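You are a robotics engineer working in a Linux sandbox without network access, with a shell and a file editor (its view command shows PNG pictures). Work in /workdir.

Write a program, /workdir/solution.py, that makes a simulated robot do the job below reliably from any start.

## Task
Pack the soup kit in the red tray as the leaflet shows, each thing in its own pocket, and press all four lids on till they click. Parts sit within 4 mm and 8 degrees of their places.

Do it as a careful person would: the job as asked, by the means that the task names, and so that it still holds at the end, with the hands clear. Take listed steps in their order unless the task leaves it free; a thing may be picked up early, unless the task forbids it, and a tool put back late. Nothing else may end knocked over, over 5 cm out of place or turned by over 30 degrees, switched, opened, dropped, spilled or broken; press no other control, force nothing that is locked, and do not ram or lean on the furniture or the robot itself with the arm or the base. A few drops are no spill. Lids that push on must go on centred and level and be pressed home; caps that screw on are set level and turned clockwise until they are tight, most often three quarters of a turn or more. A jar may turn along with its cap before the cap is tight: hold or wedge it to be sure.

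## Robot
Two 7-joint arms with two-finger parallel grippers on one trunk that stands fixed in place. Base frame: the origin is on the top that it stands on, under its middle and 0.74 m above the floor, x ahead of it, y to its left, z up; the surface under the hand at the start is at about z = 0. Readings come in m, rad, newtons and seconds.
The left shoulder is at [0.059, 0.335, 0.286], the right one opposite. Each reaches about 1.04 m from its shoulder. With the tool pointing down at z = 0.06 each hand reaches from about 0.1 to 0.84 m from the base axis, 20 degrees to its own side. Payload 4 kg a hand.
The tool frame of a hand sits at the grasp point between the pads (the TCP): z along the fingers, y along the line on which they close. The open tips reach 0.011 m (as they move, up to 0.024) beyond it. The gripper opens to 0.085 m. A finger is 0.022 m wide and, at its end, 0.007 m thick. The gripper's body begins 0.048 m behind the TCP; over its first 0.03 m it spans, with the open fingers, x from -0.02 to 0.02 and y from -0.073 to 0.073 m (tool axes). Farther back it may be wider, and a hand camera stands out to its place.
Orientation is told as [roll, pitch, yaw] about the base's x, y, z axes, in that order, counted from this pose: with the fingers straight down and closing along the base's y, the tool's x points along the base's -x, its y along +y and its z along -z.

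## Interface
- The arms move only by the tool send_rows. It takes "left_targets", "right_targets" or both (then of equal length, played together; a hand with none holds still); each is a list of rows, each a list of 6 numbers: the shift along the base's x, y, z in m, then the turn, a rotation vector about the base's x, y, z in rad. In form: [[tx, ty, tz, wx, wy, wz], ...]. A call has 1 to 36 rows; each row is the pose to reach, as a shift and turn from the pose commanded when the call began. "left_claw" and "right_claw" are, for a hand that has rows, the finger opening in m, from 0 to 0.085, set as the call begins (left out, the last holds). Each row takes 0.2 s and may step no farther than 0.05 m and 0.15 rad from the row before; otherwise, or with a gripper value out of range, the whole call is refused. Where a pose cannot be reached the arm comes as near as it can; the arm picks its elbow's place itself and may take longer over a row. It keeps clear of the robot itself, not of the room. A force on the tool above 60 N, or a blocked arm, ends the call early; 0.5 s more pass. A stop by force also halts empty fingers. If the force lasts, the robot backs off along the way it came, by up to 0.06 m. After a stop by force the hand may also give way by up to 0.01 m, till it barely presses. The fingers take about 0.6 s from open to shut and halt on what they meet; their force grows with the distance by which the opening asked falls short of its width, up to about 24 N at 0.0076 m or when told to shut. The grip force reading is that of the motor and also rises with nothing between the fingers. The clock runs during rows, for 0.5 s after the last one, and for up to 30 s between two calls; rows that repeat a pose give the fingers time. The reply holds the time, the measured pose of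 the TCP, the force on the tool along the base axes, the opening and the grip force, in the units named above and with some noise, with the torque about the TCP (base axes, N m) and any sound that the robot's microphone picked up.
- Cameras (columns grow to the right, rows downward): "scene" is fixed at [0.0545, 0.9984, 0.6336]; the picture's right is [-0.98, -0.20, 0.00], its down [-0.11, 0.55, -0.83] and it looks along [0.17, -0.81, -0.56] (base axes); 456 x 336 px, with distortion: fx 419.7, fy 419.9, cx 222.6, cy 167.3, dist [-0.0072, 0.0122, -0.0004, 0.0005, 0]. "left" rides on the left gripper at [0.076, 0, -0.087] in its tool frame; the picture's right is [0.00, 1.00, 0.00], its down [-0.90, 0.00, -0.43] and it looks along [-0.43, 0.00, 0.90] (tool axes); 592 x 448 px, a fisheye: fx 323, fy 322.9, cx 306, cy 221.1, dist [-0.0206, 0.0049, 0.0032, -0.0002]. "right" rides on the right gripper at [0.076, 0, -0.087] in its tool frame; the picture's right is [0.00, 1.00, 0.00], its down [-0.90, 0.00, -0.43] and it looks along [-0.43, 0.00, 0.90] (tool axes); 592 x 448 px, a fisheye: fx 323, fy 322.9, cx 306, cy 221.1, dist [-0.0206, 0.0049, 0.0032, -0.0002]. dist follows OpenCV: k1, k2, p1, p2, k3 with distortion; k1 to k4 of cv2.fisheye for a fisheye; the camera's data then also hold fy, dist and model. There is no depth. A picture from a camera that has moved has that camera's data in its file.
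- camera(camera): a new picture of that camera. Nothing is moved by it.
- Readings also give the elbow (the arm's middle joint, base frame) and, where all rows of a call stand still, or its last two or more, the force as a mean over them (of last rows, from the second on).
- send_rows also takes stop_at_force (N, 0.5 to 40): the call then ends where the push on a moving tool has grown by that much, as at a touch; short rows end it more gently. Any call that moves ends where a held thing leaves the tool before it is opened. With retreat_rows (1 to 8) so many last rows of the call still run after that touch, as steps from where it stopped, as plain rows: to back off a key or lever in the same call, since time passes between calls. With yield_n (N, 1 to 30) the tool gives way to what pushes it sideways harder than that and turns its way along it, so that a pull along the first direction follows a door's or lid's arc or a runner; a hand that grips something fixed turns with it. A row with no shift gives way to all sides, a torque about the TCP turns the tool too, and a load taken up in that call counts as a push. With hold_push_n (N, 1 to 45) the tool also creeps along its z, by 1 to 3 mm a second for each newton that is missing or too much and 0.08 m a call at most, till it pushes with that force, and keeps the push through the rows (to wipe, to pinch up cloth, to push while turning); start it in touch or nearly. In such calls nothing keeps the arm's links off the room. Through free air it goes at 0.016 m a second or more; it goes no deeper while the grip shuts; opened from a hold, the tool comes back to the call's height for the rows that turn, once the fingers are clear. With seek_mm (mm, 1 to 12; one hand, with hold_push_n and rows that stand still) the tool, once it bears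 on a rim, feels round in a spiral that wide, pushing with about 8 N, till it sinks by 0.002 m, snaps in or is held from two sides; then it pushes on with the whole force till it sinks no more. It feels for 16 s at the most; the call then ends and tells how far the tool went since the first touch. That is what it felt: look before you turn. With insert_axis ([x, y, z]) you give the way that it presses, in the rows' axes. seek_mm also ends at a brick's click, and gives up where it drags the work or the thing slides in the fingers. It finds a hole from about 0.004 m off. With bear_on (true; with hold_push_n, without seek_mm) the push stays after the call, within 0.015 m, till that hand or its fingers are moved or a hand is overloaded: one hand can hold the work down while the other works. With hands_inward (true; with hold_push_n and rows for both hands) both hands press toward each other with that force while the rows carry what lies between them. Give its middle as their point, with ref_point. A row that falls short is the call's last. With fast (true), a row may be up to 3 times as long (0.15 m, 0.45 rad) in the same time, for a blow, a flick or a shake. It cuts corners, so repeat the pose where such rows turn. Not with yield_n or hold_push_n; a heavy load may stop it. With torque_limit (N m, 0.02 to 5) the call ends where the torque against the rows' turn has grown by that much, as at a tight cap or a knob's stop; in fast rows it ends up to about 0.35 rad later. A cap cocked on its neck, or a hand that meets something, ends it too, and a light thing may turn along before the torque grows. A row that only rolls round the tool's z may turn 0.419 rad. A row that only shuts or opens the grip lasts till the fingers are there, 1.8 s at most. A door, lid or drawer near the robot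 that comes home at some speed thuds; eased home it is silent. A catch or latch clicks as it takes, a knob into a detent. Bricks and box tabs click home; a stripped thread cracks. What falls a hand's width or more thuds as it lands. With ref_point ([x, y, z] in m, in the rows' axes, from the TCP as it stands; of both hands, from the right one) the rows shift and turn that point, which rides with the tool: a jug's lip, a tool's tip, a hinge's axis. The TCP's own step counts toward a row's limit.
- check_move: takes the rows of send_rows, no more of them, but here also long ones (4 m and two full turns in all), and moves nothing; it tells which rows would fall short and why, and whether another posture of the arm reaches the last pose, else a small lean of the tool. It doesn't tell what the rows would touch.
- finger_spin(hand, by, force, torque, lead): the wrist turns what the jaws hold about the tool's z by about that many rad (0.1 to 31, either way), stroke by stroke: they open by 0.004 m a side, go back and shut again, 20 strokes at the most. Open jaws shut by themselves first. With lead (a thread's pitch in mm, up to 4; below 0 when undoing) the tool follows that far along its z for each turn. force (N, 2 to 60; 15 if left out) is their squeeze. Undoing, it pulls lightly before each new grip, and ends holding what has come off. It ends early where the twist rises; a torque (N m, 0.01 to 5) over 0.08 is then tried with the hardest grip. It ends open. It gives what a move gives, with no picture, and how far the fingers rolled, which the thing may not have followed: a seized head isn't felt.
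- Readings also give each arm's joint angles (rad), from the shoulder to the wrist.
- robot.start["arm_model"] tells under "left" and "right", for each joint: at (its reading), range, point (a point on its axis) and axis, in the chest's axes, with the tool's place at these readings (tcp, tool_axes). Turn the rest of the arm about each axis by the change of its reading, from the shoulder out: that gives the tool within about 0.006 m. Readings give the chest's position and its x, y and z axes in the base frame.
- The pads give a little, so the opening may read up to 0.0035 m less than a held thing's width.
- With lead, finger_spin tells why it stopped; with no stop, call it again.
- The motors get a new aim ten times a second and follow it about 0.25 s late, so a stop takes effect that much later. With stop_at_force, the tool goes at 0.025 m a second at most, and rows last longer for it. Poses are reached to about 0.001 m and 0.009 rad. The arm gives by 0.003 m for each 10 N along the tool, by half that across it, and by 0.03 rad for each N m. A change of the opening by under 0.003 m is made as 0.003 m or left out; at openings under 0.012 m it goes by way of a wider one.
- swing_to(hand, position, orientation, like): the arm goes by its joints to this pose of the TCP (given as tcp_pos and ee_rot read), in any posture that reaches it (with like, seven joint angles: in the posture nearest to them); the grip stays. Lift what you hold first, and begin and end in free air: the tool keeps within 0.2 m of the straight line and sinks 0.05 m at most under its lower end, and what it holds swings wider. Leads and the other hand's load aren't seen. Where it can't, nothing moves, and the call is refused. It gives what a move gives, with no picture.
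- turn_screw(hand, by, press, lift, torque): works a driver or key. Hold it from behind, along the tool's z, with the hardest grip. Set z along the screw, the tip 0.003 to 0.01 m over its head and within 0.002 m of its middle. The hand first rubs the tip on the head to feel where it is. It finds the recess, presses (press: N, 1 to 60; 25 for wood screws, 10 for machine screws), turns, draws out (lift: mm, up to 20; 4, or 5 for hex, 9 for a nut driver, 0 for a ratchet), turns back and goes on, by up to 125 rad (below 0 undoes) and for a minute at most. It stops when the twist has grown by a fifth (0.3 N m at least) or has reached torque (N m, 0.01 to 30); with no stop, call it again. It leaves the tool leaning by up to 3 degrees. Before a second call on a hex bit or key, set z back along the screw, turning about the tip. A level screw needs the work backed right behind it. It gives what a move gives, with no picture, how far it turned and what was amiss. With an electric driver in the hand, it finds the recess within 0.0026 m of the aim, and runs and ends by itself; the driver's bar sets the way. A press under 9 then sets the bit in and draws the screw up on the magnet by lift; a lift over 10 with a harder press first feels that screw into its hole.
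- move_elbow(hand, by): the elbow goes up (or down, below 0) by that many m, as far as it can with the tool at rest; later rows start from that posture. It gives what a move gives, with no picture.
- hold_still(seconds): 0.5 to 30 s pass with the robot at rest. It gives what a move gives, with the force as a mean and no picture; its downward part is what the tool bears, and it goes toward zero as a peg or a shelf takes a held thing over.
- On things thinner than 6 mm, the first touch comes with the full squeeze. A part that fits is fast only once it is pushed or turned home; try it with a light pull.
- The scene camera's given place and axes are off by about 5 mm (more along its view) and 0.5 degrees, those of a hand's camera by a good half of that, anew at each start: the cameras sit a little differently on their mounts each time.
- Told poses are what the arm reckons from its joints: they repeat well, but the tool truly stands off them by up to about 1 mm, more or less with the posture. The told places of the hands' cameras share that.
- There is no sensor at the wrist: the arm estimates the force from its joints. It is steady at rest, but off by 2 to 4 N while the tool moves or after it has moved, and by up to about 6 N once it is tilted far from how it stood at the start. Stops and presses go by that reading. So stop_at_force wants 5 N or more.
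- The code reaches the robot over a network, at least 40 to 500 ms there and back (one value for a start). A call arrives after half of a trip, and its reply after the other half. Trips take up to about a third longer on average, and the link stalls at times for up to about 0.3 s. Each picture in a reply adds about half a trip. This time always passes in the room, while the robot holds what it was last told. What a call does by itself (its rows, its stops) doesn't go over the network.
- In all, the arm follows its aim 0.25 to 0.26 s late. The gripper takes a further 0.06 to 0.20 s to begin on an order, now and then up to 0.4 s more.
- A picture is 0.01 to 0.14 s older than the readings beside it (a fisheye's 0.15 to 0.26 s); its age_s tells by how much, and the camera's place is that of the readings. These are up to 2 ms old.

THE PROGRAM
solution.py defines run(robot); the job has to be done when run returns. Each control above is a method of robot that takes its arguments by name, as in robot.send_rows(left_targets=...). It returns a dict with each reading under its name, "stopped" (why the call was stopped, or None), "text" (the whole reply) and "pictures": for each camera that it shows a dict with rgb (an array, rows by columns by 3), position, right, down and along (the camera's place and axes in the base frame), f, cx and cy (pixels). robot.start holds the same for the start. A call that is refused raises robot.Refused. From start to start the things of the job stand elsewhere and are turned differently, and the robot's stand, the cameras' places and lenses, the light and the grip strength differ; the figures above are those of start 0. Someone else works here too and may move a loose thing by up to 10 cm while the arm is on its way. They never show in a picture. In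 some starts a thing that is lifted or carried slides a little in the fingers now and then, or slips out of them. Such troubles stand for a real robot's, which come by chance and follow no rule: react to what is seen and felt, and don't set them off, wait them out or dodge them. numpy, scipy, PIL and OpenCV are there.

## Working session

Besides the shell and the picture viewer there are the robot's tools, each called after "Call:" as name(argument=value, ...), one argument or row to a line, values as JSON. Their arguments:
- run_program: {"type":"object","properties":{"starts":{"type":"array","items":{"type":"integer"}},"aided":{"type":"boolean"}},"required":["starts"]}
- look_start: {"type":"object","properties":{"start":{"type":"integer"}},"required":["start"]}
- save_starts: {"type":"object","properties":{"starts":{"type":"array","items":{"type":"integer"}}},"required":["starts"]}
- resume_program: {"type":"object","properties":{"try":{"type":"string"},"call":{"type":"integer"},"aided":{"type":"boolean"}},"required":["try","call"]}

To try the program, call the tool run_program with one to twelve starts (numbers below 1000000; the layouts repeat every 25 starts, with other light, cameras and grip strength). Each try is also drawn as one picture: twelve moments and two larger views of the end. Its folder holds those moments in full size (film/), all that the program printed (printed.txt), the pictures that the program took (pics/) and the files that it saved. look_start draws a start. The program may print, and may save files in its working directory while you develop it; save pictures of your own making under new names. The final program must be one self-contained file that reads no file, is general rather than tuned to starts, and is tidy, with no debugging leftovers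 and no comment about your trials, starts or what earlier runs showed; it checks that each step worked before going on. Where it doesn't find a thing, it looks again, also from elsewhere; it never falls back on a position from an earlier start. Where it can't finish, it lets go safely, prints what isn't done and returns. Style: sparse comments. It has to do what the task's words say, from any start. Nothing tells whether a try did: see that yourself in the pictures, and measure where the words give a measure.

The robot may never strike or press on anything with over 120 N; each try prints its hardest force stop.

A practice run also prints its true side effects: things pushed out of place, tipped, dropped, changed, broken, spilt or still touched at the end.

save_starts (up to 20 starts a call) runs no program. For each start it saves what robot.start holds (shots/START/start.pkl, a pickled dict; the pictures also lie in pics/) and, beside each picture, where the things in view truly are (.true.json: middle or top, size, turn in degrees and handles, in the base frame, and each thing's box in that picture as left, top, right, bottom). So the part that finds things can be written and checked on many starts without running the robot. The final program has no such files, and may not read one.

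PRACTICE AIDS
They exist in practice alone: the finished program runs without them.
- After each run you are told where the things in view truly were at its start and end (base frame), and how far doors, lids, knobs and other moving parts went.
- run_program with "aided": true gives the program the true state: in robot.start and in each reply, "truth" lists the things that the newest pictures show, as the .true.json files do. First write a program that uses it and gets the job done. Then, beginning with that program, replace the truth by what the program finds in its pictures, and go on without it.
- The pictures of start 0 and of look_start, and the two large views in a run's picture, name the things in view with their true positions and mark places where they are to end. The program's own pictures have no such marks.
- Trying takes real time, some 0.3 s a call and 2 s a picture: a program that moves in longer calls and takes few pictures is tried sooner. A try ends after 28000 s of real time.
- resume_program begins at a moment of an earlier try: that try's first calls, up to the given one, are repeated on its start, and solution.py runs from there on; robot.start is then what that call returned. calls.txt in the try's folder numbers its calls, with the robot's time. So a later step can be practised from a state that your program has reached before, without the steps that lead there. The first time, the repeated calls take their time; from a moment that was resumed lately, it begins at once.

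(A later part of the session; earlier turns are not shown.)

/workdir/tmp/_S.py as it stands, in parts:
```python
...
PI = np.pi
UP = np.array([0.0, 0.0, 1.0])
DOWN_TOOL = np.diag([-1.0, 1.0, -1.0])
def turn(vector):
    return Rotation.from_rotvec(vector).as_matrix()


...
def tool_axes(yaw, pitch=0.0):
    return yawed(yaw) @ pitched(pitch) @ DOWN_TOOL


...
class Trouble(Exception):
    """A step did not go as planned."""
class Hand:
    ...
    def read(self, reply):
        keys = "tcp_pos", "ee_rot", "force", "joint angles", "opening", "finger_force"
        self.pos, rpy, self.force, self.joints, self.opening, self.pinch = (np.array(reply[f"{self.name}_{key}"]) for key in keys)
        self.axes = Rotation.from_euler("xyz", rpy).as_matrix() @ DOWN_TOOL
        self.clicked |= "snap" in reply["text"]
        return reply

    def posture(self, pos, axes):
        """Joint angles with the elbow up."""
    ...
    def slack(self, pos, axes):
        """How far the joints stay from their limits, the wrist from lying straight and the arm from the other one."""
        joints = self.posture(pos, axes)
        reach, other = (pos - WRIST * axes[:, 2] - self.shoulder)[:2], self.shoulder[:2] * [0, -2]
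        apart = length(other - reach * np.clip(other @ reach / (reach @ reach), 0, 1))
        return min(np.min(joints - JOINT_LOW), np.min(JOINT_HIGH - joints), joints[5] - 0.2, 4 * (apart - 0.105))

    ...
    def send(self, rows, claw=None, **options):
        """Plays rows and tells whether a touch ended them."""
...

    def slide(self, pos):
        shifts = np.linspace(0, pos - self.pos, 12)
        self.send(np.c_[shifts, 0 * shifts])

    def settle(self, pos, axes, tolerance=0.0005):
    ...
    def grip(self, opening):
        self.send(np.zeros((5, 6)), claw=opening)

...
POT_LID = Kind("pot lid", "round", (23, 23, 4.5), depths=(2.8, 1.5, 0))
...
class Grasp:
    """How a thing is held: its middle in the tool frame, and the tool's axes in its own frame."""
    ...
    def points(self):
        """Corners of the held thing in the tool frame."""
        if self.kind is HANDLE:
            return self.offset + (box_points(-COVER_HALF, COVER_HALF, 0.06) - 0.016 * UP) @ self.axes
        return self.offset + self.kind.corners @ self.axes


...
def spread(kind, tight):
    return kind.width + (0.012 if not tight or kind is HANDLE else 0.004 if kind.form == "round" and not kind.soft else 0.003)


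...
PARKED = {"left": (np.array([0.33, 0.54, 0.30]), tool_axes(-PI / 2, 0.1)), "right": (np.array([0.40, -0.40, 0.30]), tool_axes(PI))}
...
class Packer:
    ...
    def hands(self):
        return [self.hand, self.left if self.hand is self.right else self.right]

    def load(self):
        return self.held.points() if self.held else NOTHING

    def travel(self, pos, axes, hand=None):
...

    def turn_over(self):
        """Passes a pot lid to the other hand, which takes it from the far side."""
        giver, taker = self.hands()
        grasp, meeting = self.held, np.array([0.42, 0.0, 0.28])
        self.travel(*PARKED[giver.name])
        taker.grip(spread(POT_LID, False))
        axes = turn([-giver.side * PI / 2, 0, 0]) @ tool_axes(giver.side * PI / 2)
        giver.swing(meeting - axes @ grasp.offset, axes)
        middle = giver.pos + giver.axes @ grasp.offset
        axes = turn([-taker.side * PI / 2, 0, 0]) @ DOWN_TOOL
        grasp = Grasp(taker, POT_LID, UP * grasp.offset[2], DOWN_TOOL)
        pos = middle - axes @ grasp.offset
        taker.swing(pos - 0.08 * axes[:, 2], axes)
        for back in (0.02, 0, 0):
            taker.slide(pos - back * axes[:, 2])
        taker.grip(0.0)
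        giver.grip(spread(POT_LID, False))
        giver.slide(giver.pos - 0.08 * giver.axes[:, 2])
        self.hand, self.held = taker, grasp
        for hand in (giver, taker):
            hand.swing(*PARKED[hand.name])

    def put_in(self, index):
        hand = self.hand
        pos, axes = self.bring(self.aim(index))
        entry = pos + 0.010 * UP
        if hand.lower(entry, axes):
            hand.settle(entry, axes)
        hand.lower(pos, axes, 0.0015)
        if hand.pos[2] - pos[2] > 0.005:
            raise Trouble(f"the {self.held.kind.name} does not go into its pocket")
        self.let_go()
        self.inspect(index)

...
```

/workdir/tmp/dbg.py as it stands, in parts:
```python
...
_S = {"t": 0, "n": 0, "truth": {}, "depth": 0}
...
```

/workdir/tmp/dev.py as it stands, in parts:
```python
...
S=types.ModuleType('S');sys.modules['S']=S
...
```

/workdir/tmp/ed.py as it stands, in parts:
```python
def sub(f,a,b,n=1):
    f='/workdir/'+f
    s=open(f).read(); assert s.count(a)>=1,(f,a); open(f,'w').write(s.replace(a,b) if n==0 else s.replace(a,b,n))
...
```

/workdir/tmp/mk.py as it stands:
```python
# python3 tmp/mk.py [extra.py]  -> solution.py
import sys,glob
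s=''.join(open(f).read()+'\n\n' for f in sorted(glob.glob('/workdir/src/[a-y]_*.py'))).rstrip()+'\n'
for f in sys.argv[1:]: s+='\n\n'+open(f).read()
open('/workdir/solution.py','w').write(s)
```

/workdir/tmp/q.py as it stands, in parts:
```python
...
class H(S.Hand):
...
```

```bash
cd /workdir && for r in runs/02[89]_* runs/03[01]_* runs/04[346]_*; do echo "== $r: $(cat $r/printed.txt | tr '\n' '|' | cut -c1-330)"; done; cat runs/037_start21/printed.txt runs/038_start21/printed.txt
```

```text
== runs/028_start1: 138 Trouble: stopped in row 4 (right hand): the held thing left the tool; the commanded pose is now the measured one|923 Trouble: the egg is out of reach|987 Trouble: the egg is out of reach|1050 Trouble: the egg is out of reach|1113 Trouble: the egg is out of reach|1176 Trouble: the egg is out of reach|1179 Not done: egg, tray 
== runs/028_start2: 198 Trouble: the arm falls short of its aim|803 Trouble: the black ball has moved|874 Trouble: the black ball has moved|948 Trouble: the black ball has moved|1023 Trouble: the black ball has moved|1159 Trouble: the tofu is out of reach|1162 Not done: tofu, tofu, dumpling, dumpling, lime, egg, tray lid|calls 1162 t 2473.6 cpu 233
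== runs/028_start6: 930 Trouble: something is in the way at the tray lid|1006 Trouble: something is in the way at the tray lid|1086 Trouble: something is in the way at the tray lid|1162 Trouble: something is in the way at the tray lid|1239 Trouble: something is in the way at the tray lid|1316 Trouble: something is in the way at the tray lid|1321 No
== runs/028_start7: 780 Trouble: the tofu is out of reach|849 Trouble: the tofu is out of reach|918 Trouble: the tofu is out of reach|980 Trouble: the tofu is out of reach|1050 Trouble: the tofu is out of reach|1120 Trouble: the tofu is out of reach|1123 Not done: tofu, dumpling, dumpling, lime, egg, tray lid|calls 1123 t 2250.0 cpu 180|
== runs/029_start1: 313 Trouble: the pot lid was missed|747 Trouble: stopped in row 5 (left hand): the held thing left the tool; the commanded pose is now the measured one|et(index, world.best_views(views, world.seats[index].pos, 3), 0.004)|    ~~~~~~~~~~~~~~~~~^^^^^^^^^^^^^^^^^^^^^^^^^^^^^^^^^^^^^^^^^^^^^^^^^^^^^^^^^^^^^^^^^^|  File "solution.py",
== runs/029_start10: 
== runs/029_start2: 
== runs/029_start21: 286 Trouble: the pot lid is not where it was in the fingers|421 Trouble: the pot lid does not go on|567 Trouble: the pot lid does not go on|704 Trouble: the pot lid does not go on|714 Not done: pot lid, pot lid, white ball, white ball, white ball, black ball, black ball, black ball, tofu, tofu, dumpling, dumpling, lime, egg, tra
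== runs/029_start3: 768 Trouble: stopped in row 5 (left hand): the held thing left the tool; the commanded pose is now the measured one|854 Trouble: the dumpling is not where it was|940 Trouble: the dumpling is not where it was|1026 Trouble: the dumpling is not where it was|1029 Not done: dumpling, lime, egg, tray lid|calls 1029 t 1931.6 cpu 184|
== runs/029_start6: et(index, world.best_views(views, world.seats[index].pos, 3), 0.004)|    ~~~~~~~~~~~~~~~~~^^^^^^^^^^^^^^^^^^^^^^^^^^^^^^^^^^^^^^^^^^^^^^^^^^^^^^^^^^^^^^^^^^|  File "solution.py", line 1128, in check_pocket|    flat = fit(seat, views, (2, 2, 0, 0, 0, spin))|  File "solution.py", line 1373, in fit|    r = _fit0(thing, views, *a, *
== runs/029_start7: 156 Trouble: the blue pot has moved|706 Trouble: stopped in row 5 (left hand): the held thing left the tool; the commanded pose is now the measured one|784 Trouble: the tofu is not where it was in the fingers|865 Trouble: stopped in row 5 (left hand): the held thing left the tool; the commanded pose is now the measured one|868 N
== runs/029_start9: 810 Trouble: the lime was missed|888 Trouble: the lime was missed|964 Trouble: the lime was missed|1041 Trouble: the lime was missed|1046 Not done: lime, egg, tray lid|calls 1046 t 1944.2 cpu 170|
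== runs/030_start32: 
== runs/030_start6: 
== runs/030_start7: 
== runs/031_start1: 
== runs/031_start32: 
== runs/031_start6: 
== runs/031_start7: 
== runs/031_start9: 
== runs/043_start14: 
== runs/044_start11: 935 The kit is packed and all four lids have clicked.|calls 935 t 1615.2 cpu 118|
== runs/044_start13: solution.py:1428: UserWarning: Gimbal lock detected. Setting third angle to zero since it is not possible to uniquely determine all angles.|  try: r = f(*a, **k)|339 Trouble: it found no way there; nothing moved|1068 The kit is packed and all four lids have clicked.|calls 1068 t 2172.3 cpu 136|
== runs/044_start15: 885 The kit is packed and all four lids have clicked.|calls 885 t 1681.0 cpu 108|
== runs/044_start16: 139 Trouble: stopped in row 3 (left hand): the held thing left the tool; the commanded pose is now the measured one|228 Trouble: the yellow pot is not where it was|961 Trouble: the dumpling was missed|1217 The kit is packed and all four lids have clicked.|calls 1217 t 2435.9 cpu 197|
== runs/044_start19: 288 Trouble: the pot lid was missed|353 Trouble: no pot lid is in sight|1034 The kit is packed and all four lids have clicked.|calls 1034 t 1928.3 cpu 187|
== runs/044_start3: 759 Trouble: the dumpling was missed|1055 The kit is packed and all four lids have clicked.|calls 1055 t 1868.7 cpu 135|
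== runs/044_start4: 927 The kit is packed and all four lids have clicked.|calls 927 t 1855.4 cpu 107|
== runs/044_start9: 332 Trouble: there is no room to set the pot lid down|1130 The kit is packed and all four lids have clicked.|calls 1130 t 1938.6 cpu 154|
== runs/046_start100: 948 The kit is packed and all four lids have clicked.|calls 948 t 1804.8 cpu 118|
== runs/046_start101: 746 Trouble: stopped in row 9 (left hand): the held thing left the tool; the commanded pose is now the measured one|1025 The kit is packed and all four lids have clicked.|calls 1025 t 2212.3 cpu 149|
== runs/046_start102: 102 Trouble: the white pot has moved|186 Trouble: stopped in row 3 (right hand): the held thing left the tool; the commanded pose is now the measured one|1232 The kit is packed and all four lids have clicked.|calls 1232 t 2330.9 cpu 246|
== runs/046_start105: 916 The kit is packed and all four lids have clicked.|calls 916 t 1877.8 cpu 114|
== runs/046_start106: 946 The kit is packed and all four lids have clicked.|calls 946 t 1763.3 cpu 121|
== runs/046_start107: 964 The kit is packed and all four lids have clicked.|calls 964 t 1819.9 cpu 121|
== runs/046_start108: 422 Trouble: there is no room for the white ball|895 Trouble: the dumpling is out of reach|961 Trouble: the dumpling is out of reach|1027 Trouble: the dumpling is out of reach|1093 Trouble: the dumpling is out of reach|1159 Trouble: the dumpling is out of reach|1225 Trouble: the dumpling is out of reach|1291 Trouble: the dumplin
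== runs/046_start110: 624 Trouble: the tray has moved|1124 The kit is packed and all four lids have clicked.|calls 1124 t 2283.0 cpu 165|
== runs/046_start112: 646 Trouble: the tofu has moved|978 The kit is packed and all four lids have clicked.|calls 978 t 2049.6 cpu 138|
== runs/046_start114: 
== runs/046_start117: 
== runs/046_start118: 966 The kit is packed and all four lids have clicked.|calls 966 t 1776.4 cpu 121|
Traceback (most recent call last):
  File "solution.py", line 400, in run
    show(robot.camera(camera="right"))
    ~~~~^^^^^^^^^^^^^^^^^^^^^^^^^^^^^^
  File "solution.py", line 399, in show
    print(np.round(hand.pos*1000,1), "open %.1f F %.1f" % (hand.opening*1000, r["right_finger_force"]), o["name"], np.round((np.array(o["centre"]) - hand.pos) @ hand.axes * 1000, 1), o["tilt"], r.get("stopped"))
                                                                              ~^^^^^^^^^^^^^^^^^^^^^^
KeyError: 'right_finger_force'
[118.7  32.9  24.3] open 45.1  pot lid [-0.4 -0.7 19.3] 0 None
[118.9  32.5  74.3] open 45.1  pot lid [-0.6  0.4 19.3] 0 None
[191.6  52.8  83.2] open 45.1  pot lid [-0.6  0.6 19.2] 1 None
[265.5  73.4  92.4] open 45.1  pot lid [-0.6 -0.6 19.4] 1 None
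[338.7  92.6 100.9] open 45.1  pot lid [-0.7  0.1 19.9] 1 None
[411.9 114.1 110.2] open 45.1  pot lid [-0.2 -0.  20.2] 1 None
[485.  134.  118.4] open 45.1  pot lid [ 0.   0.  19.4] 1 None
```

```bash
cd /workdir && grep -n -B12 -A6 "REFUSED" runs/044_start13/log.txt | cut -c1-220; sed -n 332,342p runs/044_start13/calls.txt; grep -n -A25 "fit in check_hold" runs/029_start21/log.txt | sed -n 95,150p | cut -c1-200; cat tmp/q.py tmp/plan.py | head -80
```

```text
171- 312  679.6     SLIDE yellow seasoning pot [-0.1  1.6 17.2] tilt 1
172- 313  681.5    lower False to [433.5  89.8  59.4] at [434.3  90.5  62.4] ax(yaw -135 slant 0) F [ 1.5 -2.1  5.8] open 44.9/40.2N 
173- 320  690.5    settle err [0.2 0.1 0.5] 
174- 321  693.7     SLIDE yellow seasoning pot [ 0.4 -1.2 15.4] tilt 3
175- 321  693.7    lower False to [435.2  88.1  59.4] at [435.7  88.8  61.8] ax(yaw -135 slant 1) F [ 0.2 -0.2  4.1] open 44.9/40.5N 
176- 328  702.6    settle err [-0.2  0.1 -0. ] 
177- 329  705.8     SLIDE yellow seasoning pot [-1.   0.4 16.8] tilt 1
178- 329  705.8    lower False to [434.5  90.8  59.4] at [435.6  90.5  62.2] ax(yaw -135 slant 0) F [ 0.9 -1.1  6.7] open 44.9/40.3N 
179- 332  709.6    settle err [ 0.1  0.1 -0.3] 
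180- 333  712.9    lower False to [434.9  89.5  59.4] at [435.3  89.5  61.9] ax(yaw -135 slant 0) F [ 0.6 -1.9  3.2] open 44.9/40.3N 
181- 334  714.6    turn_over
182- 338  725.6     grip 58.0 -> at [329.7 540.1 299.3] ax(yaw -90 slant 6) F [-1.4  0.4 -0.7] open 58.4/0.0N 
183: 339  725.6     REFUSED swing_to it found no way there; nothing moved
184- 339  725.6  PRINT Trouble: it found no way there; nothing moved
185- 339  725.6  recover
186- 339  725.6   set_aside <pot lid [115.7  34.5   4.5] tilt 0 yaw 0 s0.50>
187- 343  735.8     settle err [ 0.1 -0.2 -0.3] 
188- 343  735.8    bring [[253.2  50.   33.9], ax(yaw 180 slant 0)] 
189- 345  743.1    lower True to [253.2  50.   33.9] at [252.7  49.5  34.3] ax(yaw 180 slant 0) F [ 1.9 -1.5  1. ] open 44.9/40.4N 
332 709.6 s send_rows
333 712.9 s send_rows
334 714.6 s send_rows
335 715.8 s send_rows
336 721.8 s send_rows
337 723.5 s send_rows
338 725.6 s send_rows
339 731.9 s send_rows
340 733.3 s send_rows
341 734.5 s send_rows
342 735.8 s send_rows
156- 269  504.1   use right
157- 270  506.6   grip 58.0 -> at [427.7 242.7  68.8] ax(yaw -135 slant 0) F [ 1.3 -0.6 -0.5] open 58.3 
158- 274  511.5   locate <pot lid [119.1  32.5   4.5] tilt 0 yaw 0 s0.44> | true pot lid [-0.1 -0.5  0.5] 
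159- 274  511.5   plan [<right off [ 0.   0.  19.4] pitch 0>, [[119.1  32.5  23.9], ax(yaw -120 slant 0)], True] 
160- 274  511.5   pick <pot lid [119.1  32.5   4.5] tilt 0 yaw 0 s0.44> <right off [ 0.   0.  19.4] pitch 0> [119.1  32.5  23.9] ax(yaw -120 slant 0)
161- 275  513.9    grip 58.0 -> at [140.  -40.2  88.3] ax(yaw -75 slant 0) F [ 1.2  0.9 -0.4] open 58.3 
162- 277  518.2    settle err [-0.3 -0.   0.8] 
163- 279  519.0    fit in pick <pot lid [119.7  33.1   4.5] tilt 0 yaw 0 s0.44> moved [0.6 0.6 0. ] colour 0.00  | true pot lid [-0.7 -1.1  0.5]
164- 281  526.6    lower True to [119.1  32.5  23.9] at [118.5  32.9  24.3] ax(yaw -120 slant 1) F [0.2 0.4 1.1] open 58.3 
165- 281  526.6    settle err [-0.6  0.4  0.4] 
166- 282  528.4    grip 0.0 -> at [118.5  33.   24.3] ax(yaw -120 slant 1) F [0.2 0.4 1.1] open 45.1 
167- 283  530.8   press_on 4
168: 286  536.3    fit in check_hold <pot lid [484.5 134.5 105.3] tilt 0 yaw -45 s-0.15> moved [0.  0.  5.7] colour 0.00 
169- 286  536.3  PRINT Trouble: the pot lid is not where it was in the fingers
170- 286  536.3  recover
171- 286  536.3   set_aside <pot lid [119.1  32.5   4.5] tilt 0 yaw 0 s0.44>
172- 287  539.9     settle err [0.2 0.3 0.4] 
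173- 287  539.9    bring [[239.8 100.2  34.3], ax(yaw -45 slant 0)] 
174- 289  546.8    lower True to [239.8 100.2  34.3] at [239.9 100.2  34.1] ax(yaw -45 slant 0) F [-0.1  0.   0.8] open 45.1 
175- 289  546.8    let_go
176- 290  548.8     grip 50.0 -> at [239.8 100.2  34.1] ax(yaw -45 slant 0) F [-0.2  0.   0.9] open 50.4 
177- 292  553.3   grip 55.4 -> at [240.  100.7  83.8] ax(yaw -45 slant 0) F [ 0.  -1.4 -2.5] open 55.7 
178- 293  554.9  survey [-12.1  17.6   0. ]
179- 296  562.4   grip 85.0 -> at [330.5 540.1 299.8] ax(yaw -89 slant 6) F [ 1.6 -1.1  0.4] open 85.1 
180- 297  564.4   grip 85.0 -> at [ 399.6 -400.3  299.9] ax(yaw -180 slant 0) F [ 0.2  1.6 -1.4] open 85.1 
181- 355  673.0     found 15 of 15 trli(419,-82,31)0.59 eg(437,486,21)0.83 li(312,553,13)0.80 blba(138,475,13)0.77 blba(155,311,13)0.74 blba(258,309,23)0.71 to(390,331,22)0.71 du(490,328,24)0.63 to(50
182- 355  673.0  transfer 4
183- 355  673.0   plan [<right off [ 0.   0.  19.4] pitch 0>, [[270.6  80.   33.9], ax(yaw 180 slant 0)], True] 
184- 355  673.0   use right
185- 358  707.9   grip 58.0 -> at [ 400.  -400.2  300.1] ax(yaw -180 slant 0) F [ 2.1  1.2 -0.6] open 58.3 
186- 362  714.0   locate <pot lid [270.9  78.8  14.5] tilt 0 yaw 0 s0.75> | true pot lid [ 0.1 -0.8  0.5] 
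187- 362  714.0   plan [<right off [ 0.   0.  19.4] pitch 0>, [[270.9  78.8  33.9], ax(yaw 180 slant 0)], True] 
188- 362  714.0   pick <pot lid [270.9  78.8  14.5] tilt 0 yaw 0 s0.75> <right off [ 0.   0.  19.4] pitch 0> [270.9  78.8  33.9] ax(yaw 180 slant 0)
189- 363  715.9    grip 58.0 -> at [194.9  80.4  97.4] ax(yaw 180 slant 0) F [ 1.3 -0.8 -0.1] open 58.3 
190- 364  717.2    settle err [ 0.4 -0.2  0.2] 
191- 366  718.0    fit in pick <pot lid [270.7  78.3  14.5] tilt 0 yaw 0 s0.51> moved [-0.3 -0.5  0. ] colour 0.00  | true pot lid [ 0.3 -0.3  0.5]
192- 368  724.6    lower True to [270.9  78.8  33.9] at [271.4  79.3  34.2] ax(yaw -180 slant 0) F [ 1.  -0.5  1.1] open 58.3 
193- 368  724.6    settle err [0.5 0.5 0.3] 
--
197: 374  736.1    fit in check_hold <pot lid [484.9 134.   96.6] tilt 0 yaw -45 s0.46> moved [ 0.   0.  -3.7] colour 0.00  | true pot lid [-0.9  0.   3.4]
198- 374  736.1    fit in aim <yellow pot [430.1 189.3  26. ] tilt 0 yaw 90 s0.91> moved [-0.4  0.6  0. ] colour 0.24  | true yellow seasoning pot [-0.1 -0.3  0. ]
199- 376  739.0     settle err [-0.2 -0.2  0.1] 
200- 376  739.0    bring [[429.8 189.6  56.8], ax(yaw -45 slant 0)] 
201- 377  741.8    lower True to [429.8 189.6  66.8] at [430.2 188.8  66.7] ax(yaw -45 slant 0) F [ 1.2  0.6 -0.4] open 45.5 
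202- 381  745.6    settle err [-0.3 -0.2  0. ] 
203- 382  748.0    lower False to [429.8 189.6  59.8] at [431.  190.9  63. ] ax(yaw -45 slant 0) F [-0.1 -0.1  4. ] open 45.5 
204- 385  750.8    settle err [-0.   0.1  0. ] 
205- 386  753.8    lower False to [428.8 190.6  59.8] at [429.3 191.2  63. ] ax(yaw -45 slant 0) F [ 0.2 -0.5  4.2] open 45.5 
206- 388  755.7    settle err [ 0.2 -0.1  0.5] 
207- 389  758.6    lower False to [430.8 188.6  59.8] at [431.6 188.8  62.9] ax(yaw -45 slant 0) F [-0.9 -0.7  4.7] open 45.5 
208- 394  763.4    settle err [ 0.  -0.   0.8] 
209- 396  768.1    lower False to [430.2 190.9  59.8] at [430.  191.4  63.1] ax(yaw -45 slant 0) F [-0.8  0.3  5.9] open 45.5 
210- 403  775.0    settle err [ 0.3 -0.  -0.3] 
211- 404  778.0    lower False to [429.4 188.2  59.8] at [429.6 189.1  63.1] ax(yaw -45 slant 0) F [ 0.1 -0.5  5.3] open 45.5 
212- 407  780.9    settle err [ 0.2 -0.   0. ] 
213- 408  783.8    lower False to [431.1 189.9  59.8] at [430.9 190.2  62.9] ax(yaw -45 slant 0) F [ 0.7 -0.1  4.4] open 45.5 
from dev import *
import pickle
def load_world(f):
    d=pickle.load(open(f,'rb'));w=S.World.__new__(S.World)
    K={k.name:k for k in list(KN.values())+[S.HANDLE]}
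    w.loose=[S.Thing(K[n],p,a) for n,p,a in d['loose']];w.strays=[];w.packed=set(d['packed']);w.set_tray(d['tray']);w.mat=d['mat'];w.cloth=d['cloth'];w.leaflet=S.Thing(S.LEAFLET,*d['leaf'])
    return w
class H(S.Hand):
    def __init__(s,n,pos=None,axes=None,opening=0.04):
        s.name=n;s.side=1 if n=='left' else -1;s.shoulder=S.SHOULDER*[1,s.side,1]
        s.pos,s.axes=S.PARKED[n] if pos is None else (np.array(pos),np.array(axes));s.opening=opening
if __name__=='__main__':
    w=load_world('/workdir/runs/045_start9/world84.pkl');R=Run('/workdir/runs/045_start9');m=R.meta[115]
    h=H('left',m['pos'],m['axes'],m['opening'])
    print(w.leaflet.pos,w.leaflet.axes)
    egg=w.of(S.EGG)[0]
    pose=S.plan_look(w,h,egg.pos,S.unit(S.UP+1.15*S.ring(6)[0]),h.axes,S.NOTHING)
    route=S.plan_route(w,h,*pose,S.NOTHING)
    a=(h.pos,h.axes)
    for b in route:
        print('stop',b[0],'slant',np.degrees(S.slant(b[1])),'z',b[1][:,2])
        for p,ax in zip(*h.way(a,b,0.035)):
            body=p+S.BODY@ax.T
            print('   ',p,ax[:,2],'room %.3f'%w.to_fixtures(body).min(),'cost %.1f'%S.pose_cost(w,h,p,ax,S.fingers(0.035)),h.posture(p,ax))
        a=b
from q import *
import time
class Rob:
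    start={'text':''}
    for n,p in (('left',[.33,.54,.3]),('right',[.4,-.4,.3])):
        start.update({f'{n}_tcp_pos':p,f'{n}_ee_rot':[0,0,-np.pi/2 if n=='left' else np.pi],f'{n}_force':[0,0,0],f'{n}_joint angles':[0]*7,f'{n}_opening':.05,f'{n}_finger_force':0})
def load(s):
    P=S.Packer(Rob);W=load_world(f'/workdir/tmp/world{s}.pkl');W.packed=P.packed;P.world=W;return P,W
deg=lambda a:int(round(np.degrees(a)))
if __name__=='__main__':
  verbose=sys.argv[1]=='v'
  for s in map(int,sys.argv[2:]):
    P,W=load(s);print('start',s)
    for i in range(19):
        kind=S.POCKETS[i][0];th=min(W.of(kind),key=lambda t:S.length(t.pos[:2]-W.tray[:2]))
        for k in range(3):
            t0=time.time()
            try: g,pick,direct=P.plan(th,i,P.hands())
            except S.Trouble as e: print('  FAIL',i,e,th.pos,deg(th.tilt));W.loose.remove(th);break
            P.hand=h=g.hand
            pc=S.pose_cost(W,h,*pick,S.fingers(S.spread(kind,False)),th)
            lp=S.plan_look(W,h,th.pos,S.UP,pick[1],S.NOTHING);cam=lp[0]+lp[1]@S.CAMERA_AT
            W.loose.remove(th)
            c,put=S.plan_put(W,g,S.seat_options(W,i) if direct else S.spare_options(W,th),pick[1])
            mid=put[0]+put[1]@g.offset
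            h.pos,h.axes=put[0]+S.UP*.04,put[1]
            if verbose or pc>1.5 or time.time()-t0>8 or not direct and th.tilt<.1 or S.slant(pick[1])>.3: print('  %2d %-10s'%(i,kind.name),(th.pos[:2]*1000).round(),'tilt',deg(th.tilt),h.name[0],'slant',deg(S.slant(pick[1])),'pc %.1f'%pc,'look',deg(np.arccos(S.unit(cam-th.pos)[2])),deg(S.angle_between(lp[1],pick[1])),'off',(g.offset*1000).round()[::2],'|','put' if direct else 'STAGE',((mid-(W.seats[i].pos if direct else 0))*1000).round(1),'yaw',deg(S.heading(put[1]@S.DOWN_TOOL)),'slant',deg(S.slant(put[1])),'c %.1f'%c,'t %.1f'%(time.time()-t0))
            if direct: break
            th=S.Thing(kind,mid-S.UP*.001,put[1]@g.axes.T);W.loose.append(th)
        P.packed.add(i)
```

View /workdir/start0/pics/000_right.png

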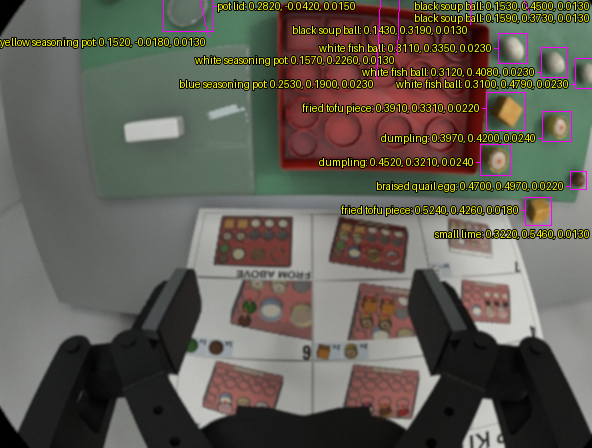

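```bash
cd /workdir && ls start0/pics shots | head -40; python3 -c "
import json,glob
f=sorted(glob.glob('shots/9/pics/*.true.json'))
print(f)
d=json.load(open(f[0]))
for o in (d if isinstance(d,list) else d.get('things',d)): print(o)
" | cut -c1-300; cat tmp/show.py tmp/show2.py tmp/show3.py tmp/show4.py
```

```text
shots:
0
1
10
11
12
13
14
15
16
17
18
19
2
20
21
22
23
24
25
26
27
3
4
5
6
7
8
9

start0/pics:
000_left.json
000_left.png
000_right.json
000_right.png
000_scene.json
000_scene.png
['shots/9/pics/000_left.true.json', 'shots/9/pics/000_right.true.json', 'shots/9/pics/000_scene.true.json']
{'name': 'black soup ball', 'centre': [0.262, 0.171, 0.023], 'size': [0.028, 0.028, 0.026], 'yaw': 116.0, 'tilt': 0, 'foot_top_z': [0.01, 0.036], 'box': [44, 47, 70, 75]}
{'name': 'black soup ball', 'centre': [0.162, 0.33, 0.013], 'size': [0.028, 0.028, 0.026], 'yaw': -155.0, 'tilt': 0, 'foot_top_z': [0.0, 0.026], 'box': [137, -46, 169, -18]}
{'name': 'black soup ball', 'centre': [0.23, 0.482, 0.023], 'size': [0.028, 0.028, 0.026], 'yaw': -78.0, 'tilt': 0, 'foot_top_z': [0.01, 0.036], 'box': [255, -14, 283, 9]}
{'name': 'white fish ball', 'centre': [0.311, 0.334, 0.023], 'size': [0.028, 0.028, 0.026], 'yaw': -89.0, 'tilt': 0, 'foot_top_z': [0.01, 0.036], 'box': [139, 61, 166, 88]}
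{'name': 'white fish ball', 'centre': [0.312, 0.407, 0.023], 'size': [0.028, 0.028, 0.026], 'yaw': -78.0, 'tilt': 0, 'foot_top_z': [0.01, 0.036], 'box': [193, 55, 221, 81]}
{'name': 'white fish ball', 'centre': [0.134, 0.493, 0.013], 'size': [0.028, 0.028, 0.026], 'yaw': 24.0, 'tilt': 0, 'foot_top_z': [0.0, 0.026], 'box': [268, -79, 293, -56]}
{'name': 'fried tofu piece', 'centre': [0.391, 0.331, 0.022], 'size': [0.03, 0.03, 0.024], 'yaw': -115.0, 'tilt': 0, 'foot_top_z': [0.01, 0.034], 'box': [140, 120, 171, 152]}
{'name': 'fried tofu piece', 'centre': [0.484, 0.516, 0.022], 'size': [0.03, 0.03, 0.024], 'yaw': 97.0, 'tilt': 0, 'foot_top_z': [0.01, 0.034], 'box': [286, 188, 312, 217]}
{'name': 'dumpling', 'centre': [0.49, 0.323, 0.024], 'size': [0.03, 0.03, 0.028], 'yaw': -74.0, 'tilt': 0, 'foot_top_z': [0.01, 0.038], 'box': [147, 194, 171, 221]}
{'name': 'dumpling', 'centre': [0.403, 0.41, 0.024], 'size': [0.03, 0.03, 0.028], 'yaw': 77.0, 'tilt': 0, 'foot_top_z': [0.01, 0.038], 'box': [197, 128, 227, 157]}
{'name': 'small lime', 'centre': [0.348, 0.592, 0.013], 'size': [0.028, 0.028, 0.026], 'yaw': -175.0, 'tilt': 76, 'foot_top_z': [-0.006, 0.033], 'box': [350, 83, 375, 107]}
{'name': 'braised quail egg', 'centre': [0.574, 0.419, 0.012], 'size': [0.024, 0.024, 0.023], 'yaw': -97.0, 'tilt': 45, 'foot_top_z': [-0.007, 0.03], 'box': [224, 249, 241, 266]}
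{'name': 'white seasoning pot', 'centre': [0.171, 0.419, 0.013], 'size': [0.041, 0.041, 0.026], 'yaw': 71.0, 'tilt': 0, 'foot_top_z': [0.0, 0.026], 'box': [196, -59, 239, -20]}
{'name': 'yellow seasoning pot', 'centre': [0.213, 0.064, 0.023], 'size': [0.041, 0.041, 0.026], 'yaw': 125.0, 'tilt': 0, 'foot_top_z': [0.01, 0.036], 'box': [-6, 24, 32, 69]}
{'name': 'blue seasoning pot', 'centre': [0.183, 0.264, 0.02], 'size': [0.041, 0.041, 0.026], 'yaw': -49.0, 'tilt': 32, 'foot_top_z': [-0.007, 0.046], 'box': [83, -30, 131, 15]}
{'name': 'pot lid', 'centre': [0.216, -0.019, 0.015], 'size': [0.046, 0.046, 0.009], 'yaw': 178.0, 'tilt': 0, 'foot_top_z': [0.01, 0.019], 'box': [-24, 41, 6, 82]}
from dev import *
def showsets(run):
    R=Run(run);out=[]
    for l in open(run+'/log.txt'):
        if ' TRUE ' in l:
            out.append(dict(json.loads(l.split(' TRUE ')[1]),run=run.split('start')[1],views=[],hold=[]))
        if ' SHOW ' in l:
            d=json.loads(l.split(' SHOW ')[1]);c=out[-1];c['kind']=[k for k in KN.values() if k.name==d['kind']][0]
            v=R.view(int(l.split()[0]));v.hp,v.ha,v.ho=np.array(d['pos']),np.array(d['axes']),d['opening'];v.ball=v.hp+v.ha@d['offset'];c['views'].append(v);c['gaxes']=np.array(d['gaxes']);c['offset']=np.array(d['offset'])
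    return [c for c in out if c['views']]
if __name__=='__main__':
    rows=[]
    for s in sys.argv[2:]:
        for c in showsets('/workdir/runs/047_start%s'%s):
            if c['kind'].name.split()[0] not in sys.argv[1]: continue
            ims=[crop(v,v.ball,r=58,z=1) for v in c['views'][:24:2]]
            cv2.putText(ims[0],'%s t%d'%(s,c['tilt']),(2,12),0,.4,(255,255,0))
            rows.append(np.hstack(ims+[0*ims[0]]*(12-len(ims))))
    cv2.imwrite('o.png',np.vstack(rows)[:,:,::-1])
    cv2.imwrite('o2.png',np.hstack([c['views'][k].raw for k in (3,9)])[:,:,::-1])
from show import *
import pickle
N=72
def silhouette(v,kind):
    R0=kind.half[0];pos=v.ball.copy()
    hidden=np.zeros(v.free.shape,np.uint8);back=hidden.copy()
    parts=S.finger_parts(round(v.ho*1000))
    near=((v.pos-v.hp)@v.ha[:,1])
    for k,part in enumerate(parts):
        front=(k<4)==(near>0) or abs(near)<0.02
        cv2.fillConvexPoly(hidden if front else back,cv2.convexHull(v.project(v.hp+part@v.ha.T).astype(np.int32)),1)
    hidden=cv2.dilate(hidden,np.ones((9,9)));back=cv2.dilate(back,np.ones((9,9)))
    c=S.ring(N)
    for it in range(4):
        ray=S.unit(pos-v.pos);a=S.unit(v.ha[:,2]-ray*(ray@v.ha[:,2]));b=np.cross(ray,a)
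        u=c[:,:1]*a+c[:,1:2]*b
        s=R0/np.linalg.norm(pos-v.pos);u=u*np.sqrt(1-s*s)-ray*s
        r=R0+np.arange(-0.003,0.0026,0.0001)
        uv=v.project(pos+r[None,:,None]*u[:,None])
        rgb=S.sample(v.rgb,uv)
        ok=S.sample(hidden,uv[:,30])==0;bk=S.sample(back,uv[:,30])>0
        t=np.sqrt(rgb)@S.OPPONENTS*[1,2.5,2.5]
        g=np.linalg.norm(t[:,6:]-t[:,:-6],axis=2)
        k=g.argmax(1)
        w=np.clip(g-g.max(1,keepdims=True)*0.6,0,None)*(abs(np.arange(g.shape[1])-k[:,None])<10)
        rr=w@r[3:-3]/(w.sum(1)+1e-9)
        A=np.c_[c[:,:2],np.ones(N)];W=ok*1.0
        for _ in range(10):
            x=np.linalg.lstsq(np.vstack([A*W[:,None],np.diag([.05,.05,1])]),np.r_[rr*W,0,0,R0],rcond=None)[0];W=ok/np.sqrt(1+((rr-A@x)/0.0002)**2)
        pos=pos+x[0]*a+x[1]*b
    return dict(u=u@v.ha,res=rr-A@x,g=g.max(1),ok=ok,back=bk,pos=(pos-v.ball)@v.ha,R=x[2],ray=ray@v.ha)
def chart(c):
    im=np.full((150,300,3),128,np.uint8)
    for P in c['P']:
        for u,r,ok in zip(P['u'],P['res'],P['ok']):
            if ok:
                x=(np.arctan2(u[1],u[0])/2/np.pi+.5)*300;y=np.arccos(-u[2])/np.pi*150
                q=np.clip(r/0.001,-1,1);cv2.rectangle(im,(int(x-4),int(y-2)),(int(x+4),int(y+2)),(255,255*(1+q),255*(1+q)) if q<0 else (255*(1-q),255*(1-q),255),-1)
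    cv2.putText(im,'%s %s t%d R%.1f'%(c['run'],c['kind'].name,c['tilt'],1000*np.median([P['R'] for P in c['P']])),(2,12),0,.45,(0,0,0))
    return np.pad(im,((2,2),(2,2),(0,0)))
if __name__=='__main__':
    rows=[];C=[]
    for s in (1,9,18,21,4,22):
        cs=showsets('/workdir/runs/047_start%s'%s)
        for c in cs: c['P']=[silhouette(v,c['kind']) for v in c['views']]
        ims=[chart(c) for c in cs];rows.append(np.hstack(ims+[0*ims[0]]*(5-len(ims))))
    cv2.imwrite('o.png',np.vstack(rows)[:,:,::-1])
from show2 import *
from scipy.optimize import least_squares
from scipy.spatial.transform import Rotation as Ro
def trueframe(c):
    T=[min(v.truth,key=lambda o:np.linalg.norm(o['centre']-v.ball)) for v in c['views']]
    tl=np.radians([o['tilt'] for o in T]);yw=np.radians([o['yaw'] for o in T]);A=np.array([v.ha for v in c['views']])
    def res(x):
        M=A@Ro.from_rotvec(x).as_matrix()
        return np.r_[np.arccos(np.clip(M[:,2,2],-1,1))-tl,0.3*S.wrap(np.arctan2(M[:,1,0],M[:,0,0])-yw)*np.hypot(M[:,1,0],M[:,0,0])]
    r=min((least_squares(res,x,loss='soft_l1',f_scale=.02) for x in Ro.random(12,random_state=0).as_rotvec()),key=lambda r:r.cost)
    return Ro.from_rotvec(r.x).as_matrix(),np.degrees(np.median(abs(r.fun)))
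if __name__=='__main__':
    C=[]
    for s in (1,9,18,21,4,22):
        for c in showsets('/workdir/runs/047_start%s'%s):
            c['P']=[silhouette(v,c['kind']) for v in c['views']];c['F'],e=trueframe(c);f=-c['F'][:,2]
            up=c['gaxes'].T@-S.UP
            print(s,c['kind'].name.ljust(10),'t%3d'%c['tilt'],'grasp pitch %2.0f'%np.degrees(S.slant(c['gaxes'])),'foot in tool',f,'angle from nominal %.0f'%np.degrees(np.arccos(f@up)),'err %.1f'%e,'open %.1f'%(1000*c['views'][0].ho),'pos',np.median([P['pos'] for P in c['P']],0)*1000)
            C.append(dict(run=s,name=c['kind'].name,tilt=c['tilt'],P=c['P'],F=c['F'],gaxes=c['gaxes']))
    pickle.dump(C,open('showC.pkl','wb'))
    rows=[]
    for name in ('lime','egg','black ball','white ball'):
        ims=[]
        for c in C:
            if c['name']==name:
                c2=dict(c,kind=[k for k in KN.values() if k.name==name][0],P=[dict(P,u=P['u']@c['F']*[1,1,-1]) for P in c['P']]);ims.append(cv2.resize(chart(c2),None,fx=.8,fy=.8))
        for k in range(0,len(ims),6): rows.append(np.hstack(ims[k:k+6]))
    cv2.imwrite('o.png',np.vstack(rows)[:,:,::-1])
from show3 import *
def edges(v,kind,centre,dil=7):
    R0=kind.half[0]
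    hidden=np.zeros(v.free.shape,np.uint8);back=hidden.copy()
    near=((v.pos-v.hp)@v.ha[:,1])
    for k,part in enumerate(S.finger_parts(round(v.ho*1000))):
        front=(k<4)==(near>0) or abs(near)<0.02
        cv2.fillConvexPoly(hidden if front else back,cv2.convexHull(v.project(v.hp+part@v.ha.T).astype(np.int32)),1)
    hidden=cv2.dilate(hidden,np.ones((dil,dil)));back=cv2.dilate(back,np.ones((dil,dil)))
    c=S.ring(N);pos=centre
    ray=S.unit(pos-v.pos);a=S.unit(v.ha[:,2]-ray*(ray@v.ha[:,2]));b=np.cross(ray,a)
    u=c[:,:1]*a+c[:,1:2]*b
    s=R0/np.linalg.norm(pos-v.pos);u=u*np.sqrt(1-s*s)-ray*s
    r=R0+np.arange(-0.0025,0.0021,0.0001)
    uv=v.project(pos+r[None,:,None]*u[:,None]);rgb=S.sample(v.rgb,uv)
    t=np.sqrt(rgb)@S.OPPONENTS*[1,2.5,2.5]
    g=np.linalg.norm(t[:,6:]-t[:,:-6],axis=2);k=g.argmax(1)
    w=np.clip(g-g.max(1,keepdims=True)*0.6,0,None)*(abs(np.arange(g.shape[1])-k[:,None])<10)
    rr=w@r[3:-3]/(w.sum(1)+1e-9)
    return dict(u=u@v.ha,side=c[:,1],r=rr,g=g.max(1),ok=S.sample(hidden,uv[:,25])==0,back=S.sample(back,uv[:,25])>0,b=b,ray=ray@v.ha)
def measure(c):
    x=np.zeros(4);E=None
    for it in range(4):
        E=[edges(v,c['kind'],v.ball+v.ha@x[:3]+(0 if E is None else E[0]['b']*x[3])) for v in c['views']]
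        ok=np.concatenate([e['ok'] for e in E]);A=np.vstack([np.c_[e['u'],e['side'],np.ones(N)] for e in E])[ok];r=np.concatenate([e['r'] for e in E])[ok];W=np.ones(len(r))
        for _ in range(10):
            d=np.linalg.lstsq(A*W[:,None],r*W,rcond=None)[0];W=1/np.sqrt(1+((r-A@d)/0.0003)**2)
        x+=d[:4]
    for e in E: e['res']=e['r']-np.c_[e['u'],e['side'],np.ones(N)]@d;e['R']=d[4]
    return E,x,np.median(abs(r-A@d))
if __name__=='__main__':
    C=[]
    for s in (1,9,18,21,4,22):
        for c in showsets('/workdir/runs/047_start%s'%s):
            E,x,m=measure(c);F,_=trueframe(c)
            print(s,c['kind'].name,x*1000,'mad %.2f'%(m*1000))
            C.append(dict(run=s,name=c['kind'].name,tilt=c['tilt'],P=E,F=F,gaxes=c['gaxes']))
    pickle.dump(C,open('showC.pkl','wb'))
    rows=[]
    for name in ('lime','egg'):
      for own in (0,1):
        ims=[]
        for c in C:
            if c['name']==name:
                c2=dict(c,kind=[k for k in KN.values() if k.name==name][0],P=[dict(P,u=P['u']@c['F']*[1,1,-1] if own else P['u']) for P in c['P']]);ims.append(cv2.resize(chart(c2),None,fx=.8,fy=.8))
        rows.append(np.hstack(ims))
    cv2.imwrite('o.png',np.vstack(rows)[:,:,::-1])
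```

```bash
cd /workdir/tmp && cat ed.py && cat > ho.py <<'E'
from q import *
from scipy.spatial.transform import Rotation as Ro
for n in ('left','right'):
    h=H(n)
    for yaw in (h.side*np.pi/2,-h.side*np.pi/2,np.pi):
        up=S.tool_axes(yaw);ax=S.turn([-h.side*np.pi/2,0,0])@up
        a=np.array([0.40,h.side*0.30,0.28]);b=np.array([0.40,h.side*0.02,0.28])
        print(n,'yaw',round(np.degrees(yaw)),'cam',ax@S.CAMERA_AT)
        for f in (0,.3,.6,.9,.99):
            print('   ',h.posture(a+(b-a)*f,S.turn([-h.side*np.pi/2*f,0,0])@up),'%.2f'%h.slack(a+(b-a)*f,S.turn([-h.side*np.pi/2*f,0,0])@up))
E
python3 ho.py
```

```text
def sub(f,a,b,n=1):
    f='/workdir/'+f
    s=open(f).read(); assert s.count(a)>=1,(f,a); open(f,'w').write(s.replace(a,b) if n==0 else s.replace(a,b,n))
A,B,C,D,E,F=('src/%s.py'%n for n in 'a_base b_hand c_things d_world e_plan f_job'.split());G='tmp/dbg.py'
left yaw 90 cam [-0.    0.09  0.08]
    [0.09 0.12 0.   1.83 0.   1.2  1.48] 0.66
    [-0.08  0.15  0.    1.9  -0.51  1.18  1.87] 0.59
    [-0.15  0.3   0.    2.07 -1.01  1.23  2.32] 0.42
    [-0.07  0.62  0.    2.21 -1.46  1.44  2.83] 0.22
    [-0.01  0.75  0.    2.22 -1.56  1.56  2.97] 0.08
left yaw -90 cam [-0.    0.09 -0.08]
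    [ 0.09  0.12  0.    1.83  0.    1.2  -1.66] 0.66
    [-0.08  0.15  0.    1.9  -0.51  1.18 -1.27] 0.59
    [-0.15  0.3   0.    2.07 -1.01  1.23 -0.82] 0.42
    [-0.07  0.62  0.    2.21 -1.46  1.44 -0.31] 0.28
    [-0.01  0.75  0.    2.22 -1.56  1.56 -0.17] 0.27
left yaw 180 cam [0.08 0.09 0.  ]
    [ 0.09  0.12  0.    1.83 -0.    1.2  -0.09] 0.66
    [-0.08  0.15  0.    1.9  -0.51  1.18  0.3 ] 0.59
    [-0.15  0.3   0.    2.07 -1.01  1.23  0.75] 0.42
    [-0.07  0.62  0.    2.21 -1.46  1.44  1.26] 0.28
    [-0.01  0.75  0.    2.22 -1.56  1.56  1.4 ] 0.27
right yaw -90 cam [-0.   -0.09  0.08]
    [0.09 0.12 0.   1.83 0.   1.2  1.48] 0.66
    [-0.08  0.15  0.    1.9  -0.51  1.18  1.87] 0.59
    [-0.15  0.3   0.    2.07 -1.01  1.23  2.32] 0.42
    [-0.07  0.62  0.    2.21 -1.46  1.44  2.83] 0.22
    [-0.01  0.75  0.    2.22 -1.56  1.56  2.97] 0.08
right yaw 90 cam [-0.   -0.09 -0.08]
    [ 0.09  0.12  0.    1.83  0.    1.2  -1.66] 0.66
    [-0.08  0.15  0.    1.9  -0.51  1.18 -1.27] 0.59
    [-0.15  0.3   0.    2.07 -1.01  1.23 -0.82] 0.42
    [-0.07  0.62  0.    2.21 -1.46  1.44 -0.31] 0.28
    [-0.01  0.75  0.    2.22 -1.56  1.56 -0.17] 0.27
right yaw 180 cam [ 0.08 -0.09  0.  ]
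    [ 0.09  0.12  0.    1.83 -0.    1.2  -0.09] 0.66
    [-0.08  0.15  0.    1.9  -0.51  1.18  0.3 ] 0.59
    [-0.15  0.3   0.    2.07 -1.01  1.23  0.75] 0.42
    [-0.07  0.62  0.    2.21 -1.46  1.44  1.26] 0.28
    [-0.01  0.75  0.    2.22 -1.56  1.56  1.4 ] 0.27
```

```bash
cd /workdir/tmp && python3 - <<'E'
from ed import *
sub(B,'''    def slide(self, pos):
        shifts = np.linspace(0, pos - self.pos, 12)
        self.send(np.c_[shifts, 0 * shifts])
''','''    def glide(self, pos, axes):
        """Goes straight there by the shortest turn, whichever way the tool points."""
        whole = np.r_[pos - self.pos, Rotation.from_matrix(axes @ self.axes.T).as_rotvec()]
        self.send(np.linspace(0, whole, 24))
''')
s=open('/workdir/'+F).read()
a=s.index('    def turn_over(self):');b=s.index('    def put_in(')
s=s[:a]+'''    def turn_over(self):
        """Passes a pot lid to the other hand, which takes it from the far side."""
        giver, taker = self.hands()
        ready = {hand: (np.array([0.40, 0.30 * hand.side, 0.28]), tool_axes(yaw))
                 for hand, yaw in ((giver, -giver.side * PI / 2), (taker, PI))}
        level = {hand: turn([-hand.side * PI / 2, 0, 0]) @ axes for hand, (_, axes) in ready.items()}
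        taker.grip(spread(POT_LID, False))
        for hand in ready:
            self.travel(*ready[hand], hand)
        giver.glide(ready[giver][0] * [1, 0, 1], level[giver])
        middle = giver.pos + giver.axes @ self.held.offset
        grasp = Grasp(taker, POT_LID, UP * self.held.offset[2], DOWN_TOOL)
        for back in (0.1, 0.02, 0, 0):
            taker.glide(middle - level[taker] @ (grasp.offset + back * UP), level[taker])
        taker.grip(0.0)
        giver.grip(spread(POT_LID, False))
        self.hand, self.held = taker, grasp
        giver.glide(giver.pos - 0.1 * giver.axes[:, 2], giver.axes)
        for hand in ready:
            hand.glide(*ready[hand])
        self.travel(*PARKED[giver.name], giver)

'''+s[b:]
open('/workdir/'+F,'w').write(s)
E
cat > r5.py <<'E'
def _resume(p):
    p.packed.update(range(4))
_press0=Packer.press_on
def _press(self,index):
    if not _S.get("flipped"):
        _S["flipped"]=1
        self.turn_over()
        raise Trouble("flipped")
    _press0(self,index)
    raise SystemExit
Packer.press_on=_press
E
cd .. && python3 tmp/mk.py tmp/dbg.py tmp/r5.py
```

```text
(no output)
```

Call:
resume_program(
  try="029_start21",
  call=355,
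  aided=true,
)

```text
start 21: the program ran to its end; ended at 1164 s after 227 calls; force stops 0; side effects: none; picture: runs/048_start21/film.png
truly, at the start (base frame, m): black soup ball middle [0.258, 0.309, 0.023], turned -101.0 degrees; black soup ball middle [0.138, 0.475, 0.013], turned -84.0 degrees; black soup ball middle [0.155, 0.311, 0.013], turned -162.0 degrees; white fish ball middle [0.152, 0.182, 0.013], turned -178.0 degrees; white fish ball middle [0.312, 0.407, 0.023], turned -78.0 degrees; white fish ball middle [0.31, 0.479, 0.023], turned -83.0 degrees; fried tofu piece middle [0.391, 0.331, 0.022], turned -115.0 degrees; fried tofu piece middle [0.503, 0.534, 0.017], turned -98.0 degrees; dumpling middle [0.491, 0.328, 0.024], turned 131.0 degrees; dumpling middle [0.545, 0.464, 0.014], turned 101.0 degrees; small lime middle [0.313, 0.553, 0.013], turned 155.0 degrees; braised quail egg middle [0.438, 0.486, 0.022], turned -93.0 degrees; white seasoning pot middle [0.168, 0.249, 0.013], turned -75.0 degrees; yellow seasoning pot middle [0.179, -0.078, 0.018], turned 160.0 degrees; blue seasoning pot middle [0.146, 0.397, 0.013], turned 168.0 degrees; pot lid middle [0.119, 0.032, 0.005], turned 117.0 degrees
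truly, at the end (base frame, m): black soup ball middle [0.258, 0.309, 0.023], turned -101.0 degrees; black soup ball middle [0.138, 0.475, 0.013], turned -84.0 degrees; black soup ball middle [0.155, 0.311, 0.013], turned -162.0 degrees; white fish ball middle [0.152, 0.182, 0.013], turned -178.0 degrees; white fish ball middle [0.312, 0.407, 0.023], turned -78.0 degrees; white fish ball middle [0.31, 0.479, 0.023], turned -83.0 degrees; fried tofu piece middle [0.391, 0.331, 0.022], turned -115.0 degrees; fried tofu piece middle [0.503, 0.534, 0.017], turned -98.0 degrees; dumpling middle [0.491, 0.328, 0.024], turned 131.0 degrees; dumpling middle [0.545, 0.464, 0.014], turned 101.0 degrees; small lime middle [0.313, 0.553, 0.013], turned 155.0 degrees; braised quail egg middle [0.438, 0.486, 0.022], turned -93.0 degrees; white seasoning pot middle [0.43, 0.246, 0.026], turned -45.0 degrees; yellow seasoning pot middle [0.43, 0.189, 0.026], turned 173.0 degrees; blue seasoning pot middle [0.431, 0.131, 0.026], turned -176.0 degrees; pot lid middle [0.43, 0.189, 0.037], turned 95.0 degrees
122 Trouble: flipped
```

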